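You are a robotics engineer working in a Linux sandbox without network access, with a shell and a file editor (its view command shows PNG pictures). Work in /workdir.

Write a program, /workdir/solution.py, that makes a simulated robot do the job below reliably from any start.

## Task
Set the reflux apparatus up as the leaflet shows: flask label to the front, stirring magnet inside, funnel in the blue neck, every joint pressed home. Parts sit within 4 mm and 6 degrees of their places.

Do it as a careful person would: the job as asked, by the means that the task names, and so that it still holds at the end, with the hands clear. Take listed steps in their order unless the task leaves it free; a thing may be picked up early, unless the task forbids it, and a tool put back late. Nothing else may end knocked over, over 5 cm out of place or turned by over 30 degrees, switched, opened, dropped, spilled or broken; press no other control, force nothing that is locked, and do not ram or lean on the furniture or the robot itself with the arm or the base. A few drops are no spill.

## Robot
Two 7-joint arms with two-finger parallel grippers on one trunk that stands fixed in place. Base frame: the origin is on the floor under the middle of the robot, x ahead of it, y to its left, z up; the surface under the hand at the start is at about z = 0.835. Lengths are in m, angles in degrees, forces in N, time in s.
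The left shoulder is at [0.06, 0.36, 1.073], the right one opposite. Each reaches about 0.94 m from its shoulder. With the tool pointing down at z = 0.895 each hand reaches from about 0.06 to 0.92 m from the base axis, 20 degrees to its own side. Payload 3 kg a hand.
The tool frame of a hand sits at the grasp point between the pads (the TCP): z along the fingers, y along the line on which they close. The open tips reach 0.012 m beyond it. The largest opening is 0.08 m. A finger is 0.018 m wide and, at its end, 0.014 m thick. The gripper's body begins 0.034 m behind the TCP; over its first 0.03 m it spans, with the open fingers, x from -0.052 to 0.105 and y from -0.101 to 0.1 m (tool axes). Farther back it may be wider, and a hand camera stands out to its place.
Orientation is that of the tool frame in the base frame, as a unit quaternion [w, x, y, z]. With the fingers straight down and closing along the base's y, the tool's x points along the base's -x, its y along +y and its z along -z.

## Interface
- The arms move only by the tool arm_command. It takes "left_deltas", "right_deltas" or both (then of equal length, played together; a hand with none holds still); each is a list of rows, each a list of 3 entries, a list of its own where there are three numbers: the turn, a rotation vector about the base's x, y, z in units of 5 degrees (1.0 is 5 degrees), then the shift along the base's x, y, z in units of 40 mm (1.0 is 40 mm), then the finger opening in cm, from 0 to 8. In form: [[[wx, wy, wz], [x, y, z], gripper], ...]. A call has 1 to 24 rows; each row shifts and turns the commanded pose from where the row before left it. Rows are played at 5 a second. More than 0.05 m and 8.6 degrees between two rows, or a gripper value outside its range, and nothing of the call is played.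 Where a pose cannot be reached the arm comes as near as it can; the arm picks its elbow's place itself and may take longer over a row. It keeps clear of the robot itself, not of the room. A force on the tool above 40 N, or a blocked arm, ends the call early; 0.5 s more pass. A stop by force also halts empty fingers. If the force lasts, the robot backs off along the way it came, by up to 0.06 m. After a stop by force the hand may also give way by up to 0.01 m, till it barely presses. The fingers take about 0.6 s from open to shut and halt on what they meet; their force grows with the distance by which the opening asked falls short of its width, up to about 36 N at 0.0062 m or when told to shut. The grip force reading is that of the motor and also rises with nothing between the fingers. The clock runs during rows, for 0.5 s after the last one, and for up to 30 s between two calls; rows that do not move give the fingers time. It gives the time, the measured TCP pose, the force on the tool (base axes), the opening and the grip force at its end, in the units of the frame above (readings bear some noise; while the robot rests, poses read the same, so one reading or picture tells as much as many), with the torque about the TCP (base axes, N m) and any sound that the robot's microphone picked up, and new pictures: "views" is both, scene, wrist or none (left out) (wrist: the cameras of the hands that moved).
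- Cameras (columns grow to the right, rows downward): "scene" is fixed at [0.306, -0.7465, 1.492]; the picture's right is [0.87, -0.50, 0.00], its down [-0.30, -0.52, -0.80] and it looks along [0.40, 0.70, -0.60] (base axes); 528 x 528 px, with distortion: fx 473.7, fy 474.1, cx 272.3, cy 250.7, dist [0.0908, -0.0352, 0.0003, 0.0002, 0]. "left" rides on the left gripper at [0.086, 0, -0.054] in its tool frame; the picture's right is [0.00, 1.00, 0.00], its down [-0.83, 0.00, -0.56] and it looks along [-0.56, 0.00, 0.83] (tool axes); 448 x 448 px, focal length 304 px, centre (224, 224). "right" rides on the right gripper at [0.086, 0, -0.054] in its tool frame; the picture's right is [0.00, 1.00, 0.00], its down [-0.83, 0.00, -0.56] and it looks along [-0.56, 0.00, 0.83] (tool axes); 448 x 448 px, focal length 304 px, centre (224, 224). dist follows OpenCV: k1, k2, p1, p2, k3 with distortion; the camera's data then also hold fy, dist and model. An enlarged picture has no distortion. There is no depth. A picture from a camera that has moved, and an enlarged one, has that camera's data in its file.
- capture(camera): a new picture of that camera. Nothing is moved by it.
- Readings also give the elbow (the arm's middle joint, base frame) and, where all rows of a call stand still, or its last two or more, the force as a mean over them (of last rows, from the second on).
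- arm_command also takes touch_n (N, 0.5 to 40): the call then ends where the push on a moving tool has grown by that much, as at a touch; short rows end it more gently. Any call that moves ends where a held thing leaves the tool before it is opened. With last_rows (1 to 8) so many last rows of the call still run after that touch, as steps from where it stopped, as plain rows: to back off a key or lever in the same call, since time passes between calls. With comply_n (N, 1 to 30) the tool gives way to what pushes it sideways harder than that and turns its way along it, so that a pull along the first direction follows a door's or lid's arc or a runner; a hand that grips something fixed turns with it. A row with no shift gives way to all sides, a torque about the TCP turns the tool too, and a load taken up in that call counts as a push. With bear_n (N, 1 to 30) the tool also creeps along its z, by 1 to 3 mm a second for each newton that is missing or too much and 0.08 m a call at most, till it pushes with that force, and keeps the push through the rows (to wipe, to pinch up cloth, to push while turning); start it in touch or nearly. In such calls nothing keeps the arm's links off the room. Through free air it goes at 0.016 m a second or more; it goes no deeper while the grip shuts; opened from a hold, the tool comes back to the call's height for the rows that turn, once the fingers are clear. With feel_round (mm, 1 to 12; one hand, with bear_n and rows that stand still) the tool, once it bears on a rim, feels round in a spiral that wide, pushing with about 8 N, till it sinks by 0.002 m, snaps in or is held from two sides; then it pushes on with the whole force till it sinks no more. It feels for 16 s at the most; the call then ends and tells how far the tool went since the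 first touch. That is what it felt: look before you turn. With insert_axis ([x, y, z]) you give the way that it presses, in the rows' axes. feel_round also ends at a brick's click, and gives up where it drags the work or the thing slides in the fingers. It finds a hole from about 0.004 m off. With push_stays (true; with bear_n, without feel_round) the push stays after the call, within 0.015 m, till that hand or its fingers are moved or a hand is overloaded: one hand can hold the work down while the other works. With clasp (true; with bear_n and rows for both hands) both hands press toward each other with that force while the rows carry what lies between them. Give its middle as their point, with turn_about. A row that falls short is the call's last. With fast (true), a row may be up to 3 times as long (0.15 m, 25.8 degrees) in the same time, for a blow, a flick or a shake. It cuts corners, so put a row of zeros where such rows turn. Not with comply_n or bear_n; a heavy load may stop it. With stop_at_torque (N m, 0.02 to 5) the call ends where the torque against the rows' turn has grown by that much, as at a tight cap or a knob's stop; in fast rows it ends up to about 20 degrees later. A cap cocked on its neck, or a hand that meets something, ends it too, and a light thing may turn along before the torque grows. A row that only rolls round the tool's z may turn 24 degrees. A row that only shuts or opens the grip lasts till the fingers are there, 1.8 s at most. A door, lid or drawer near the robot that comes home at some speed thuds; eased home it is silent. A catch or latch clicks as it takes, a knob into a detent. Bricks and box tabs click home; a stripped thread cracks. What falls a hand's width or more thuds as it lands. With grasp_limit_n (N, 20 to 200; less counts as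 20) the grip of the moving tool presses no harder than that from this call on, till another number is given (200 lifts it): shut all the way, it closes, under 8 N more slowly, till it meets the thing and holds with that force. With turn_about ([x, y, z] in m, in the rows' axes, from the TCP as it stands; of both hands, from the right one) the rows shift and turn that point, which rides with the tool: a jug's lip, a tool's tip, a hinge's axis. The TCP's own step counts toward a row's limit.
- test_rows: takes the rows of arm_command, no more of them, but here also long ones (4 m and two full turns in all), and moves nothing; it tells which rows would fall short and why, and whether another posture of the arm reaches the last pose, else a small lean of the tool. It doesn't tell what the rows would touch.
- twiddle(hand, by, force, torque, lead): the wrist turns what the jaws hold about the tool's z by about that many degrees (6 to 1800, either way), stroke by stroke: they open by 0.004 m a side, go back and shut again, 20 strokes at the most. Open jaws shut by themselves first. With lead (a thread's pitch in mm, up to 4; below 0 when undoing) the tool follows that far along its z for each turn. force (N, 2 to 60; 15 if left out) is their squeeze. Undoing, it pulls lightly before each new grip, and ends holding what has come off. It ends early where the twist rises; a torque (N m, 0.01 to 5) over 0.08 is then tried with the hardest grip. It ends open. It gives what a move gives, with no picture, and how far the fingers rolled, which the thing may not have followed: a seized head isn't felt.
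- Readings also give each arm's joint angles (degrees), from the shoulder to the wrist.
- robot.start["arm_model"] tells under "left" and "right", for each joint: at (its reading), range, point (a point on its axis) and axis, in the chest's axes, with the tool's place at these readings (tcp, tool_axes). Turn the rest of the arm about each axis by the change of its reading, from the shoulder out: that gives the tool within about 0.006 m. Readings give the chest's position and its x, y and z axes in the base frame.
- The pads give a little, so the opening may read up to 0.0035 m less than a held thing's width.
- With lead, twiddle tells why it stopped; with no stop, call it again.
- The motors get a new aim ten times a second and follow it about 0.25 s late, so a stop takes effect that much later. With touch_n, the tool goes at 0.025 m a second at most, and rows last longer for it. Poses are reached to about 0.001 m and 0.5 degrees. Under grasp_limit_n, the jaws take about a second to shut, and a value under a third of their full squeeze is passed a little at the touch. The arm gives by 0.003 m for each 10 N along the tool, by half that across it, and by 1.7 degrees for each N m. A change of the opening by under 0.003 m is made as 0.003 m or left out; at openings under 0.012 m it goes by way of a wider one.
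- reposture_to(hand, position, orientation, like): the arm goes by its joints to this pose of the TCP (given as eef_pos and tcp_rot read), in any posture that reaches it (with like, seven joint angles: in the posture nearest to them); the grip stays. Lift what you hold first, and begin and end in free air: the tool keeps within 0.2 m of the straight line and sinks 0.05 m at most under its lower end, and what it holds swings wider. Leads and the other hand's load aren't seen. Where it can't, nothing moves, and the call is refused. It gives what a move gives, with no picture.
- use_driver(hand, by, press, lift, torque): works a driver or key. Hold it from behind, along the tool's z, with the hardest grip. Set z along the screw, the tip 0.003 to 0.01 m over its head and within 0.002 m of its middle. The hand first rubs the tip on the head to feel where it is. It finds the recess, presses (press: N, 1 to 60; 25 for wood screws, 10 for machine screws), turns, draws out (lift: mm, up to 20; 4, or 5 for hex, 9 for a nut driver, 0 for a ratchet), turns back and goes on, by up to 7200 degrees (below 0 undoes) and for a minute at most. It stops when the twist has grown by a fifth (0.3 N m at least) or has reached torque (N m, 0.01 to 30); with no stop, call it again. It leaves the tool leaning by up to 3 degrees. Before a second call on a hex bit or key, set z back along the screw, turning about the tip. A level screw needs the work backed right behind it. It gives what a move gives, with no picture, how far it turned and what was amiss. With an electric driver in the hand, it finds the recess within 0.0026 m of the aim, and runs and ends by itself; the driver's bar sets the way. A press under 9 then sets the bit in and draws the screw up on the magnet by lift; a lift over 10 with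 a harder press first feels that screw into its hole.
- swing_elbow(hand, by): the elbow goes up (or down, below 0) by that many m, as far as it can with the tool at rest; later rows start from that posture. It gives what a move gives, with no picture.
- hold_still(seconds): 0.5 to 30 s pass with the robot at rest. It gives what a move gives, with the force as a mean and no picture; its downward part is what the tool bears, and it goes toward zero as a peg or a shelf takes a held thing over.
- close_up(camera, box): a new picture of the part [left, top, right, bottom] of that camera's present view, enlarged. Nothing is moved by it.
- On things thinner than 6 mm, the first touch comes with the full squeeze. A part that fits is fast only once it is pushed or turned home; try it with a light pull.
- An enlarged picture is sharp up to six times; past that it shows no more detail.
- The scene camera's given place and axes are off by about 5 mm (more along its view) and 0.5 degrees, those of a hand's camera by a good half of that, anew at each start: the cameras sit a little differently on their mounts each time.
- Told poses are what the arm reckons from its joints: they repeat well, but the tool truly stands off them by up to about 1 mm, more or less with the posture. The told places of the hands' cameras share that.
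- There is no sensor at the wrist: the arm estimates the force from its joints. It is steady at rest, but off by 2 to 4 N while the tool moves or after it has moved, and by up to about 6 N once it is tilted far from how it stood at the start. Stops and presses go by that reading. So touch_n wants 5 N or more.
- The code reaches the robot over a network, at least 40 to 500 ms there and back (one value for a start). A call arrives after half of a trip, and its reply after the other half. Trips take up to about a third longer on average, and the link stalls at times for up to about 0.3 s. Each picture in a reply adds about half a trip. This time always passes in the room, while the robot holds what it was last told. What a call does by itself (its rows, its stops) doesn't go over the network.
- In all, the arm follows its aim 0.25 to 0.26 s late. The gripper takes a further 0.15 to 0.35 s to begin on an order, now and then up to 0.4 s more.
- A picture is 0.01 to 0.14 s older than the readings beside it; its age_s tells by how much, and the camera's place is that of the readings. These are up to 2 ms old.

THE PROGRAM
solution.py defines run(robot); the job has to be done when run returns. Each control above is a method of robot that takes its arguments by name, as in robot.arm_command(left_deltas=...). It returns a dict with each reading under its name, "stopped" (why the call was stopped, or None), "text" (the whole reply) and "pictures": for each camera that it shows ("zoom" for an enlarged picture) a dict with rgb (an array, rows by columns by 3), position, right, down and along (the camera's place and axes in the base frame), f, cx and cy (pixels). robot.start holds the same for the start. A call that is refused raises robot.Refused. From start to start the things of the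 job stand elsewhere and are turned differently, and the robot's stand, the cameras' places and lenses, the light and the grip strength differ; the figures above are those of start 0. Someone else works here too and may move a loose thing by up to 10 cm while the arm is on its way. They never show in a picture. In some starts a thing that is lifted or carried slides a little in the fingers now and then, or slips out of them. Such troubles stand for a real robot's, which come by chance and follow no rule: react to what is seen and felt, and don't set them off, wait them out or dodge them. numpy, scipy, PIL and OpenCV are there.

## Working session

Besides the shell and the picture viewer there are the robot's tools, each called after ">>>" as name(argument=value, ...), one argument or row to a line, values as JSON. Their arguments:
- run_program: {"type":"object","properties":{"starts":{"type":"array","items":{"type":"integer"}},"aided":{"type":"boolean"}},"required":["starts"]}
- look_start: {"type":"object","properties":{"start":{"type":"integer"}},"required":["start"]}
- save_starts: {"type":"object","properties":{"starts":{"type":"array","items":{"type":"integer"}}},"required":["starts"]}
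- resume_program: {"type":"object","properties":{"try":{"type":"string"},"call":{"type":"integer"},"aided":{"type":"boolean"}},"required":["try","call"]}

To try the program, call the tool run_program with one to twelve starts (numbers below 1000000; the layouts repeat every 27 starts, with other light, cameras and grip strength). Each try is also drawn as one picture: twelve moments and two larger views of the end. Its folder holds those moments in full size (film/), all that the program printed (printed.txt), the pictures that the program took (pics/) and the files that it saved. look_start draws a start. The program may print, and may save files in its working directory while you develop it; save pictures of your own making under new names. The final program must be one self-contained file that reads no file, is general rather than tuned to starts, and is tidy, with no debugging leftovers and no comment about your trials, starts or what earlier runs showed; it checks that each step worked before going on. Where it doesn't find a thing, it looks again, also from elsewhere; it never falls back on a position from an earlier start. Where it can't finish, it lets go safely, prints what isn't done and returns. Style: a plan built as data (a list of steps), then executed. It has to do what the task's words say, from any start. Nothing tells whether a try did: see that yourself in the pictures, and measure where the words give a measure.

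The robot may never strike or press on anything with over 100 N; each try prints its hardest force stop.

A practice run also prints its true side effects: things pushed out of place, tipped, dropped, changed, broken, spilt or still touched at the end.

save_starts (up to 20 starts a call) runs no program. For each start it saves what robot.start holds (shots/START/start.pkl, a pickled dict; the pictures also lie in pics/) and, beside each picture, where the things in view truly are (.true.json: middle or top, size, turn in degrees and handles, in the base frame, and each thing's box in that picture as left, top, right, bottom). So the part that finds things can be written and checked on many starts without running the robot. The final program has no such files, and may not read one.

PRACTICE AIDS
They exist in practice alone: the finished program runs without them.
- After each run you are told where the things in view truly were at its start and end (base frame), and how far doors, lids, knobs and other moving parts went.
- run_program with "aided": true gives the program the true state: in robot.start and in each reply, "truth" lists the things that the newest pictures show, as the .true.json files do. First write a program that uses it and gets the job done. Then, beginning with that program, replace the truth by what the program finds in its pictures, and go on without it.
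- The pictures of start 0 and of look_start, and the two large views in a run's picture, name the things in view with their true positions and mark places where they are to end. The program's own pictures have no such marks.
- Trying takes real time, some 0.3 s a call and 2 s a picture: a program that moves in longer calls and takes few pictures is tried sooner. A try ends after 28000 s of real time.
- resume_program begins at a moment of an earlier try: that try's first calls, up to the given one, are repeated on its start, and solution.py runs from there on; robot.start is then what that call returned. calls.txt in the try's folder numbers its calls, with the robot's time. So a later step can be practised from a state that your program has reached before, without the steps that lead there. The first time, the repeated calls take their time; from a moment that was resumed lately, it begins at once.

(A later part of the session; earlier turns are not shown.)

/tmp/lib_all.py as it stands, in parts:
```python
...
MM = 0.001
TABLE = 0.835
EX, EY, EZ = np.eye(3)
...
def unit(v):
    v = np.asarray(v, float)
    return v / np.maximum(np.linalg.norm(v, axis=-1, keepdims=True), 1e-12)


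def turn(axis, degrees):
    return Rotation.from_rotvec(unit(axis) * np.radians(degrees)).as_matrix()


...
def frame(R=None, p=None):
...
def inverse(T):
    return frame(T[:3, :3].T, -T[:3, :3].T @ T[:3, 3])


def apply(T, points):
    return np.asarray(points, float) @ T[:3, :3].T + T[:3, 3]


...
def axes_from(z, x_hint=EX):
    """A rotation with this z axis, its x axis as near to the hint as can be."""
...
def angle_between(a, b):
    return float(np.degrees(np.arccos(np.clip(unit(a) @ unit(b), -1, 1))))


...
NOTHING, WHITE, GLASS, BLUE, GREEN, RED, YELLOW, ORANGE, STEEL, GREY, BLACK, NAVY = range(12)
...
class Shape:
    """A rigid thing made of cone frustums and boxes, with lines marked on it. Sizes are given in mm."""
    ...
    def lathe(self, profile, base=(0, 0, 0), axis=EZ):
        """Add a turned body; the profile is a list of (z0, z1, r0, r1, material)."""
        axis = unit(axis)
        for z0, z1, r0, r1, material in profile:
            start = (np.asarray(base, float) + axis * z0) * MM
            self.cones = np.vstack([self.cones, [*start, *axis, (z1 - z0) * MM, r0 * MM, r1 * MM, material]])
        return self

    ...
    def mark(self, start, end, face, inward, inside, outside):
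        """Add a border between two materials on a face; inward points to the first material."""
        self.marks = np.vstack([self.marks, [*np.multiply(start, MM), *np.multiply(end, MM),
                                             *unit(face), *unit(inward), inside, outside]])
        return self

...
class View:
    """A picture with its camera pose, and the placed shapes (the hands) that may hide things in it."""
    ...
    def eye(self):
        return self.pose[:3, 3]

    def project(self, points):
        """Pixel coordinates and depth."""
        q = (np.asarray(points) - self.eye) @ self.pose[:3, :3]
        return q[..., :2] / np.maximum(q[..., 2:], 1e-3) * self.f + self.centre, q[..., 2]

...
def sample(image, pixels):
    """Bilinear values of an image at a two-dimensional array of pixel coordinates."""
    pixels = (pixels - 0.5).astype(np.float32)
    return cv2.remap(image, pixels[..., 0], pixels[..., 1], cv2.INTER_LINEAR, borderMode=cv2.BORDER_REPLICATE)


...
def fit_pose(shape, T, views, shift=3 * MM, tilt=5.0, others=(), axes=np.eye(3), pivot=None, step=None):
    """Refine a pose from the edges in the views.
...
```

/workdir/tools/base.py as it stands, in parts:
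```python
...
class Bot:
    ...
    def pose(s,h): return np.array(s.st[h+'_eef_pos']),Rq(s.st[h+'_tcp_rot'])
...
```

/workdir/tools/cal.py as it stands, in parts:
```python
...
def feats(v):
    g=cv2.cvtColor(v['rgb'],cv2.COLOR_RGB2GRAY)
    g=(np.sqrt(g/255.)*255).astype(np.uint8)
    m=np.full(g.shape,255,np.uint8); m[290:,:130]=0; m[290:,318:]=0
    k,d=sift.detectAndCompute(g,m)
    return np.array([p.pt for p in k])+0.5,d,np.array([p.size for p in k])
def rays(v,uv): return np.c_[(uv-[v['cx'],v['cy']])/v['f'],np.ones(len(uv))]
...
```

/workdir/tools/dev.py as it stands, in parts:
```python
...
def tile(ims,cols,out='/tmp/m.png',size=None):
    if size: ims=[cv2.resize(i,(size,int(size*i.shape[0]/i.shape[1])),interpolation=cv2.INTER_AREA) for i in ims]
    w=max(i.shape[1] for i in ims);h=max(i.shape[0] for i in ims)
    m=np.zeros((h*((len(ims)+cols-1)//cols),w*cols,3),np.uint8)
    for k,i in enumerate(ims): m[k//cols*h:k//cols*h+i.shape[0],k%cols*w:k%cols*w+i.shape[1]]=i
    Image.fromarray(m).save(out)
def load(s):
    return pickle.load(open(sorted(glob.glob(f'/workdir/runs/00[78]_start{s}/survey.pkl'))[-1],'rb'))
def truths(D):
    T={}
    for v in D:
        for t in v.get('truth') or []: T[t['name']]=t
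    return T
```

```bash
cd /workdir && cat > /tmp/t.py <<'E'
exec(open('/workdir/tools/dev.py').read())
import cal
cal.print=lambda *a,**k:None
MOUNT=frame(np.array([[0,1,0],[-.8267,0,-.5626],[-.5626,0,.8267]]).T,[0.086,0,-0.054])
def lines(w):
    L=[]
    for s in(1,-1):
        L.append(([8.43,s*(w/2+9.46),-3.5],[8.43,s*(w/2+9.44),8],[1,0,0],[0,-s,0]))
        L.append(([7.5,s*(w/2+8.04),-4.9],[-7.5,s*(w/2+8.03),-4.9],[0.5,0,-1],[0,-s,0]))
    S=Shape()
    for a,b,f,i in L: S.mark(a,b,f,i,BLACK,GREY)
    S._skin[0.006]=S.marks[:,:3]
    return S
def matches(V):
    F=[cal.feats(v) for v in V]; M=[]; W=[View(v) for v in V]
    for i,j in itertools.combinations(range(len(V)),2):
        ms=cv2.BFMatcher().knnMatch(F[i][1],F[j][1],k=2)
        g=np.array([(a.queryIdx,a.trainIdx) for a,b in ms if a.distance<0.8*b.distance])
        if len(g)==0: continue
        A=W[i].rays(F[i][0][g[:,0]]);B=W[j].rays(F[j][0][g[:,1]]);n=np.cross(A,B);t=W[j].eye-W[i].eye;nn=np.linalg.norm(n,axis=1)
        gap=n@t/nn; s=(np.cross(t,B)*n).sum(1)/nn**2;u=(np.cross(t,A)*n).sum(1)/nn**2
        ok=(abs(gap)<0.012)&(s>0.15)&(u>0.15)&(s<0.8)&(u<0.8)&(F[i][2][g[:,0]]<12)
        for k in np.where(ok)[0]: M.append((i,j,*(A[k]@W[i].pose[:3,:3]),*(B[k]@W[j].pose[:3,:3]),np.hypot(s[k],u[k])))
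    return np.array(M)
OUT={}
for s in range(12):
    D=load(s);V=[v for v in D if v['tag']=='survey'];M=matches(V);I=M[:,0].astype(int);J=M[:,1].astype(int)
    H=np.array([v['cam']=='left' for v in V]).astype(int)
    Rs=np.array([View(v).told[:3,:3] for v in V]); Pc=np.array([(View(v).told@inverse(MOUNT))[:3,3] for v in V]); Pt=np.array([v['pose'][0] for v in V])
    off=np.array([(Pc-Pt)[H==k].mean(0) for k in(0,1)])
    rot=np.zeros((2,3))
    for it in range(2):
        pc=[]
        for k,h in enumerate(('right','left')):
            F=[v for v in D if v['tag']=='finger' and v['cam']==h][:2]
            W=[View(v,frame(Rotation.from_rotvec(rot[k]*1e-3).as_matrix())) for v in F]
            r=fit_pose(lines(F[0]['w']*1000),W[0].told@inverse(MOUNT),W,shift=3*MM,tilt=0.01,step=0.5*MM)
            pc.append(apply(inverse(W[0].pose),r.pose[:3,3]))
        pc=np.array(pc); res_=[]
        for P in (Pt,Pc-off[H]):
            def geo(x):
                R=Rs@Rotation.from_rotvec(x[:6].reshape(2,3)[H]*1e-3).as_matrix(); C=P-np.einsum('nij,nj->ni',R,pc[H]+x[9:15].reshape(2,3)[H]*1e-3)+np.outer(H-.5,x[6:9])*1e-3
                A=np.einsum('nij,nj->ni',R[I],M[:,2:5]);B=np.einsum('nij,nj->ni',R[J],M[:,5:8]);n=np.cross(A,B)
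                t=C[J]-C[I];nn=np.linalg.norm(n,axis=1)
                return (n*t).sum(1)/nn/M[:,8]*304,C[I]+A*((np.cross(t,B)*n).sum(1)/nn**2)[:,None]
            def f(x,sc):
                r=geo(x)[0]/sc
                return np.r_[np.sign(r)*np.sqrt(np.log1p(r*r))*sc/0.4,x[:6]/5,x[6:9]/1.5,x[9:]/1.0]
            x=np.zeros(15)
            for sc in(3,1,0.5): x=least_squares(f,x,args=(sc,)).x
            r,X=geo(x); z=X[(abs(r)<0.5)&(abs(X[:,2]-TABLE)<0.005),2]
            res_.append(np.median(abs(r)))
        rot=x[:6].reshape(2,3)
    print(s,np.array(res_),'L-R',x[6:9],'told',(off[1]-off[0])*1000,'t',x[9:]@np.kron(np.eye(2),MOUNT[:3,:3].T),'table',round((np.median(z)-TABLE)*1000,2),len(z))
    OUT[s]=dict(rot=rot,pc=pc,off=off,lr=x[6:9])
pickle.dump(OUT,open('/workdir/tools/cal12.pkl','wb'))
E
time python3 /tmp/t.py
```

```text
0 [0.263 0.257] L-R [0.567 0.082 0.076] told [-0.93   2.323 -0.304] t [ 0.077  0.144 -0.007 -0.352  0.331  0.116] table -0.94 630
1 [0.341 0.337] L-R [-0.476 -0.019  1.333] told [-0.562  1.677 -0.197] t [-0.281 -0.056 -0.539 -0.081  0.765  0.605] table -0.22 156
2 [0.41  0.377] L-R [-0.433  2.048 -0.327] told [-0.868 -1.318 -0.306] t [ 0.253 -0.783  0.077 -0.063  0.742 -0.07 ] table -0.57 105
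3 [0.296 0.302] L-R [-0.277  0.563  0.969] told [ 0.408 -1.751 -0.211] t [-0.295 -0.15  -0.447 -3.796 -1.712  0.455] table -2.27 298
4 [0.33  0.356] L-R [ 1.392  0.235 -0.805] told [-1.486  0.896 -0.172] t [ 0.315  0.024  0.217 -0.095  0.472 -0.33 ] table -0.81 147
5 [0.299 0.288] L-R [-0.275 -0.898 -0.341] told [-1.23   1.722 -0.134] t [-0.378 -0.032  0.286  0.056  0.477 -0.154] table -0.81 293
6 [0.3   0.306] L-R [-0.285  0.152 -0.308] told [ 2.416 -0.974 -0.165] t [-0.269 -0.294  0.118 -0.3    0.399 -0.134] table -1.18 414
7 [0.367 0.362] L-R [ 0.327  0.456 -0.13 ] told [-1.173 -2.187  0.094] t [ 0.615 -0.226 -0.025  0.557  0.925 -0.063] table -0.54 124
8 [0.381 0.387] L-R [ 0.292 -0.912 -0.787] told [-0.034  1.958 -0.162] t [-0.321 -0.068  0.321 -0.472 -0.166 -0.336] table -0.21 135
9 [0.295 0.304] L-R [ 0.81  -0.106 -0.058] told [-0.332 -2.433 -0.275] t [-0.23  -0.413  0.135 -0.39  -0.571  0.049] table -1.01 319
10 [0.332 0.322] L-R [-0.699 -0.242 -0.229] told [ 0.035 -2.436 -0.021] t [ 0.282 -0.043 -0.023 -0.622 -0.519 -0.122] table -0.66 236
11 [0.306 0.304] L-R [ 0.008 -1.184  0.427] told [ 0.035 -2.316 -0.222] t [-0.312  0.1   -0.219  0.166 -0.819  0.145] table 0.32 110
real	0m48.504s
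user	1m23.003s
sys	0m1.775s
```

```bash
cd /workdir && cat >> tools/dev.py <<'E'
_MOUNT=frame(np.array([[0,1,0],[-.8267,0,-.5626],[-.5626,0,.8267]]).T,[0.086,0,-0.054])
def calview(s,v,_C={}):
    if not _C: _C.update(pickle.load(open('/workdir/tools/cal12.pkl','rb')))
    c=_C[s];k=int(v['cam']=='left'); w=View(v)
    R=w.told[:3,:3]@Rotation.from_rotvec(c['rot'][k]*1e-3).as_matrix()
    P=(w.told@inverse(_MOUNT))[:3,3]-c['off'][k]+(k-.5)*c['lr']*1e-3+[0,0,0.00075]
    w.pose=frame(R,P-R@c['pc'][k]); return w
def unwrap(view,T,zr,rr,k=6):
    z=T[:3,2];mid=T[:3,3]+z*np.mean(zr)*MM;s=unit(np.cross(z,view.eye-mid))
    Z,Rr=np.meshgrid(np.arange(zr[0]*k,zr[1]*k)/k+.5/k,np.arange(-rr*k,rr*k)/k+.5/k)
    im=sample(view.rgb,view.project(T[:3,3]+Z[...,None]*MM*z+Rr[...,None]*MM*s)[0]).copy()
    for a in range(0,zr[1],5):
        x=int((a-zr[0])*k); cv2.line(im,(x,0),(x,8 if a%10 else 14),(255,255,0),1)
        if a%10==0:
            cv2.putText(im,str(a),(x+2,24),0,0.4,(255,255,0),1)
        for r in range(-(rr//5)*5,rr,5): im[int((r+rr)*k),min(x,im.shape[1]-1)]=(255,0,255); im[int((r+rr)*k)-1,min(x,im.shape[1]-1)]=(255,0,255)
    cv2.putText(im,'%.0f'%angle_between(z,view.eye-mid),(2,im.shape[0]-4),0,0.4,(0,255,255),1)
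    return im
E
cat > /tmp/t.py <<'E'
exec(open('/workdir/tools/dev.py').read())
L=lambda p:Shape().lathe(p)
M={'funnel stopper':(35,L([(0,21,6,7,BLUE),(21,35,12.4,12.4,BLUE)])),
'vented bung':(43,L([(0,20,5.8,7.2,GREEN),(20,35,10.5,10.5,GREEN),(35,43,3,3,WHITE)])),
'thermometer adaptor':(47,L([(0,20,6,7,WHITE),(20,38,9.5,9.5,WHITE),(38,47,6,6,WHITE)])),
'dial thermometer':(94,L([(0,82,1.9,1.9,STEEL),(82,94,16,16,STEEL)])),
'drying tube':(91,L([(0,20,6,7,WHITE),(20,26,9,9,GLASS),(32,62,12,12,GLASS),(67,91,9.5,9.5,WHITE)])),
'dropping funnel':(139,L([(0,20,6,7,WHITE),(62,108,14.5,14.5,GLASS),(115,139,9.5,9.5,WHITE)])),
'coil condenser':(167,L([(0,27,8,9.5,WHITE),(44,135,14.5,14.5,GLASS),(143,167,9.7,9.7,WHITE)]))}
P={}
for s in (0,7,9,10):
    D=load(s);TR=truths(D)
    for n,(l,S) in M.items():
        t=TR[n]; V=[calview(s,v) for v in D if v['tag']==n]
        if t['tilt']<30: ds=[EZ]
        else: ds=[turn(EZ,t['yaw']+a)@turn(EY,t['tilt'])@EZ for a in(0,90,180,270)]
        rs=[fit_pose(S,frame(axes_from(d),t['centre']-d*l/2*MM),V,shift=2*MM,tilt=6) for d in ds]
        r=max(rs,key=lambda r:r.quality); P[s,n]=r.pose
        print(s,n,round(r.quality,2),np.array(r.by_view),(apply(r.pose,[0,0,l/2*MM])-t['centre'])*1000,round(angle_between(r.pose[:3,2],EZ),1),t['tilt'])
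pickle.dump(P,open('/tmp/P.pkl','wb'))
def best(n,k):
    c=[]
    for (s,m),T in P.items():
        if m==n:
            for v in load(s):
                if v['tag']==n:
                    w=calview(s,v); c.append((abs(angle_between(T[:3,2],w.eye-apply(T,[0,0,M[n][0]/2*MM]))-90),w,T))
    c.sort(key=lambda x:x[0]); return c[:k]
ims=[unwrap(w,T,(-4,M[n][0]+4),r,k) for n,r,k in(('coil condenser',35,8),('dropping funnel',24,9),('drying tube',16,12)) for _,w,T in best(n,2 if n=='dropping funnel' else 1)]
W=max(i.shape[1] for i in ims);Image.fromarray(np.vstack([np.pad(i,((0,0),(0,W-i.shape[1]),(0,0))) for i in ims])).save('/tmp/m.png')
ims=[unwrap(w,T,(-4,M[n][0]+4),17,12) for n in('funnel stopper','vented bung','thermometer adaptor') for _,w,T in best(n,1)]
d=[unwrap(w,T,(-4,98),19,14) for _,w,T in best('dial thermometer',1)][0];top=np.hstack(ims)
Image.fromarray(np.vstack([top,np.pad(d,((0,0),(0,top.shape[1]-d.shape[1]),(0,0)))])).save('/tmp/m2.png')
E
time python3 /tmp/t.py
```

```text
0 funnel stopper 0.62 [0.699 0.675 0.484] [0.092 0.009 0.307] 72.7 73
0 vented bung 0.63 [0.602 0.804 0.505] [-0.255  0.623  0.833] 77.6 77
0 thermometer adaptor 0.75 [0.755 0.744 0.753] [-0.596  0.236 -0.013] 89.6 90
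0 dial thermometer 0.77 [0.732 0.872 0.676] [ 0.351 -0.538  0.542] 92.9 92
0 drying tube 0.66 [0.485 0.699 0.806] [ 0.255  0.054 -0.016] 90.1 90
0 dropping funnel 0.55 [0.554 0.587 0.523] [2.092 0.06  0.685] 0.5 0
0 coil condenser 0.57 [0.602 0.572 0.544] [-4.632  6.194  1.701] 90.0 90
7 funnel stopper 0.38 [0.336 0.391 0.427] [-0.082  0.08   0.863] 67.0 73
7 vented bung 0.67 [0.765 0.552 0.692] [ 0.613  0.296 -0.924] 77.0 77
7 thermometer adaptor 0.71 [0.689 0.742 0.703] [ 0.192  0.222 -0.817] 88.6 90
7 dial thermometer 0.72 [0.652 0.785] [-0.326  0.532  1.882] 90.4 92
7 drying tube 0.69 [0.635 0.708 0.743] [ 0.998 -0.082 -0.979] 90.4 90
7 dropping funnel 0.7 [0.768 0.71  0.621] [ 0.325 -1.762 -0.24 ] 89.3 90
7 coil condenser 0.26 [0.247 0.259 0.265] [-0.013 -1.989  0.627] 87.1 90
9 funnel stopper 0.48 [0.425 0.549 0.457] [-0.633 -0.742 -0.265] 73.8 74
9 vented bung 0.74 [0.749 0.763 0.7  ] [-0.573 -0.926  0.463] 77.2 77
9 thermometer adaptor 0.71 [0.776 0.722 0.646] [-0.048 -1.34   0.369] 88.0 90
9 dial thermometer 0.68 [0.705 0.677 0.67 ] [ 0.918 -0.564  0.64 ] 93.2 92
9 drying tube 0.65 [0.339 0.791 0.847] [-0.393 -0.588  0.544] 90.1 90
9 dropping funnel 0.71 [0.818 0.731 0.574] [-0.547 -4.111  1.302] 90.0 90
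9 coil condenser 0.62 [0.606 0.651 0.603] [-5.37   7.029  2.013] 89.1 90
10 funnel stopper 0.19 [0.199 0.204 0.174] [-0.778 -1.08  -0.663] 74.6 73
10 vented bung 0.68 [0.711 0.609 0.702] [ 0.452  0.864 -0.024] 77.1 77
10 thermometer adaptor 0.65 [0.723 0.578 0.647] [-0.044  0.412 -0.269] 88.8 90
10 dial thermometer 0.67 [0.686 0.671 0.64 ] [-0.347 -0.459  2.311] 95.4 92
10 drying tube 0.62 [0.655 0.574 0.642] [ 0.224  0.901 -0.127] 89.9 90
10 dropping funnel 0.66 [0.79  0.584 0.589] [-0.467  2.281  0.65 ] 89.9 90
10 coil condenser 0.58 [0.528 0.619 0.594] [ 7.061 -4.577  1.471] 89.5 90
real	0m12.150s
user	0m19.772s
sys	0m0.866s
```

View /tmp/m.png

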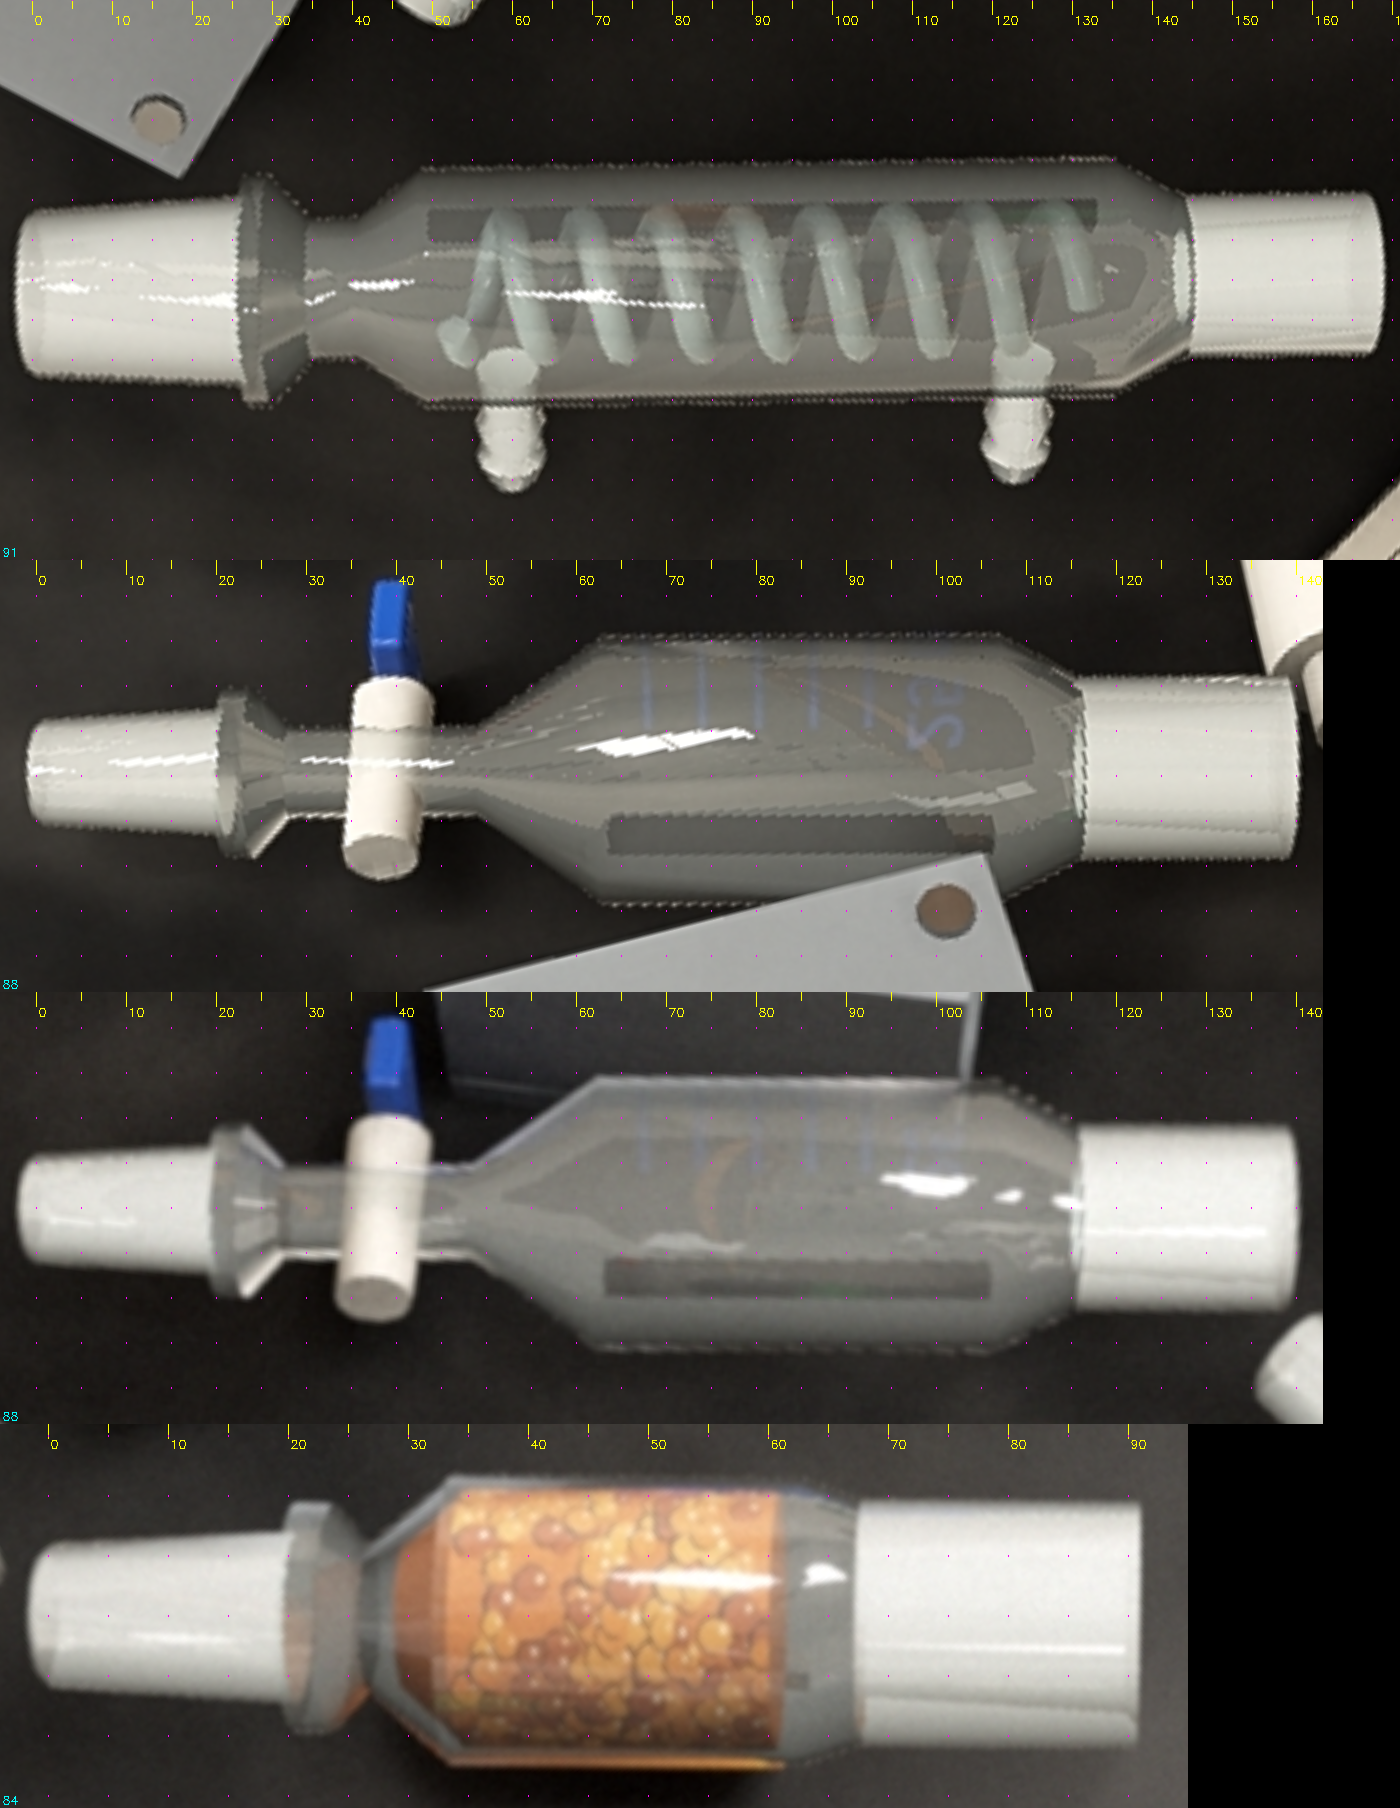

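View /tmp/m2.png

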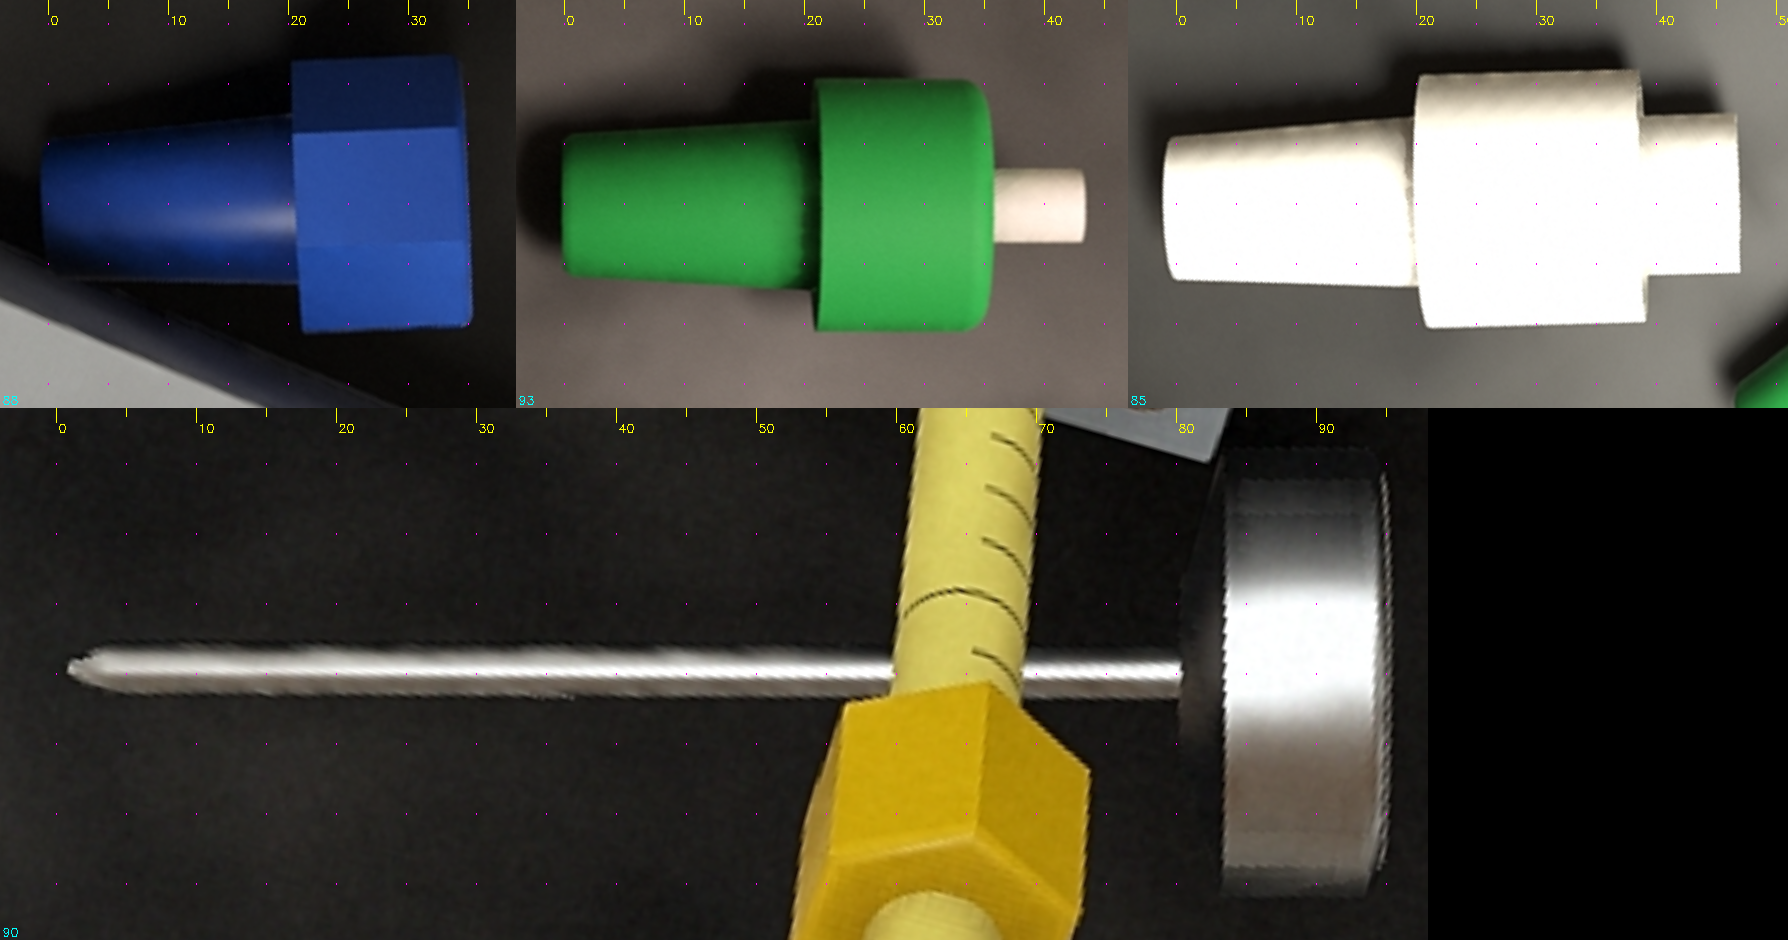

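```bash
cd /workdir && cat > /tmp/t.py <<'E'
exec(open('/workdir/tools/dev.py').read())
ims=[]
for s,n,ks in ((11,'three-neck flask',(0,1,2)),(7,'three-neck flask',(0,1)),(3,'three-neck flask',(0,)),(5,'heating block',(0,1,2)),(1,'thermometer adaptor',(0,1)),(3,'thermometer adaptor',(1,))):
    V=[v for v in load(s) if v['tag']==n]
    ims+=[V[k]['rgb'] for k in ks]
tile(ims,4)
E
python3 /tmp/t.py
```

```text
(no output)
```

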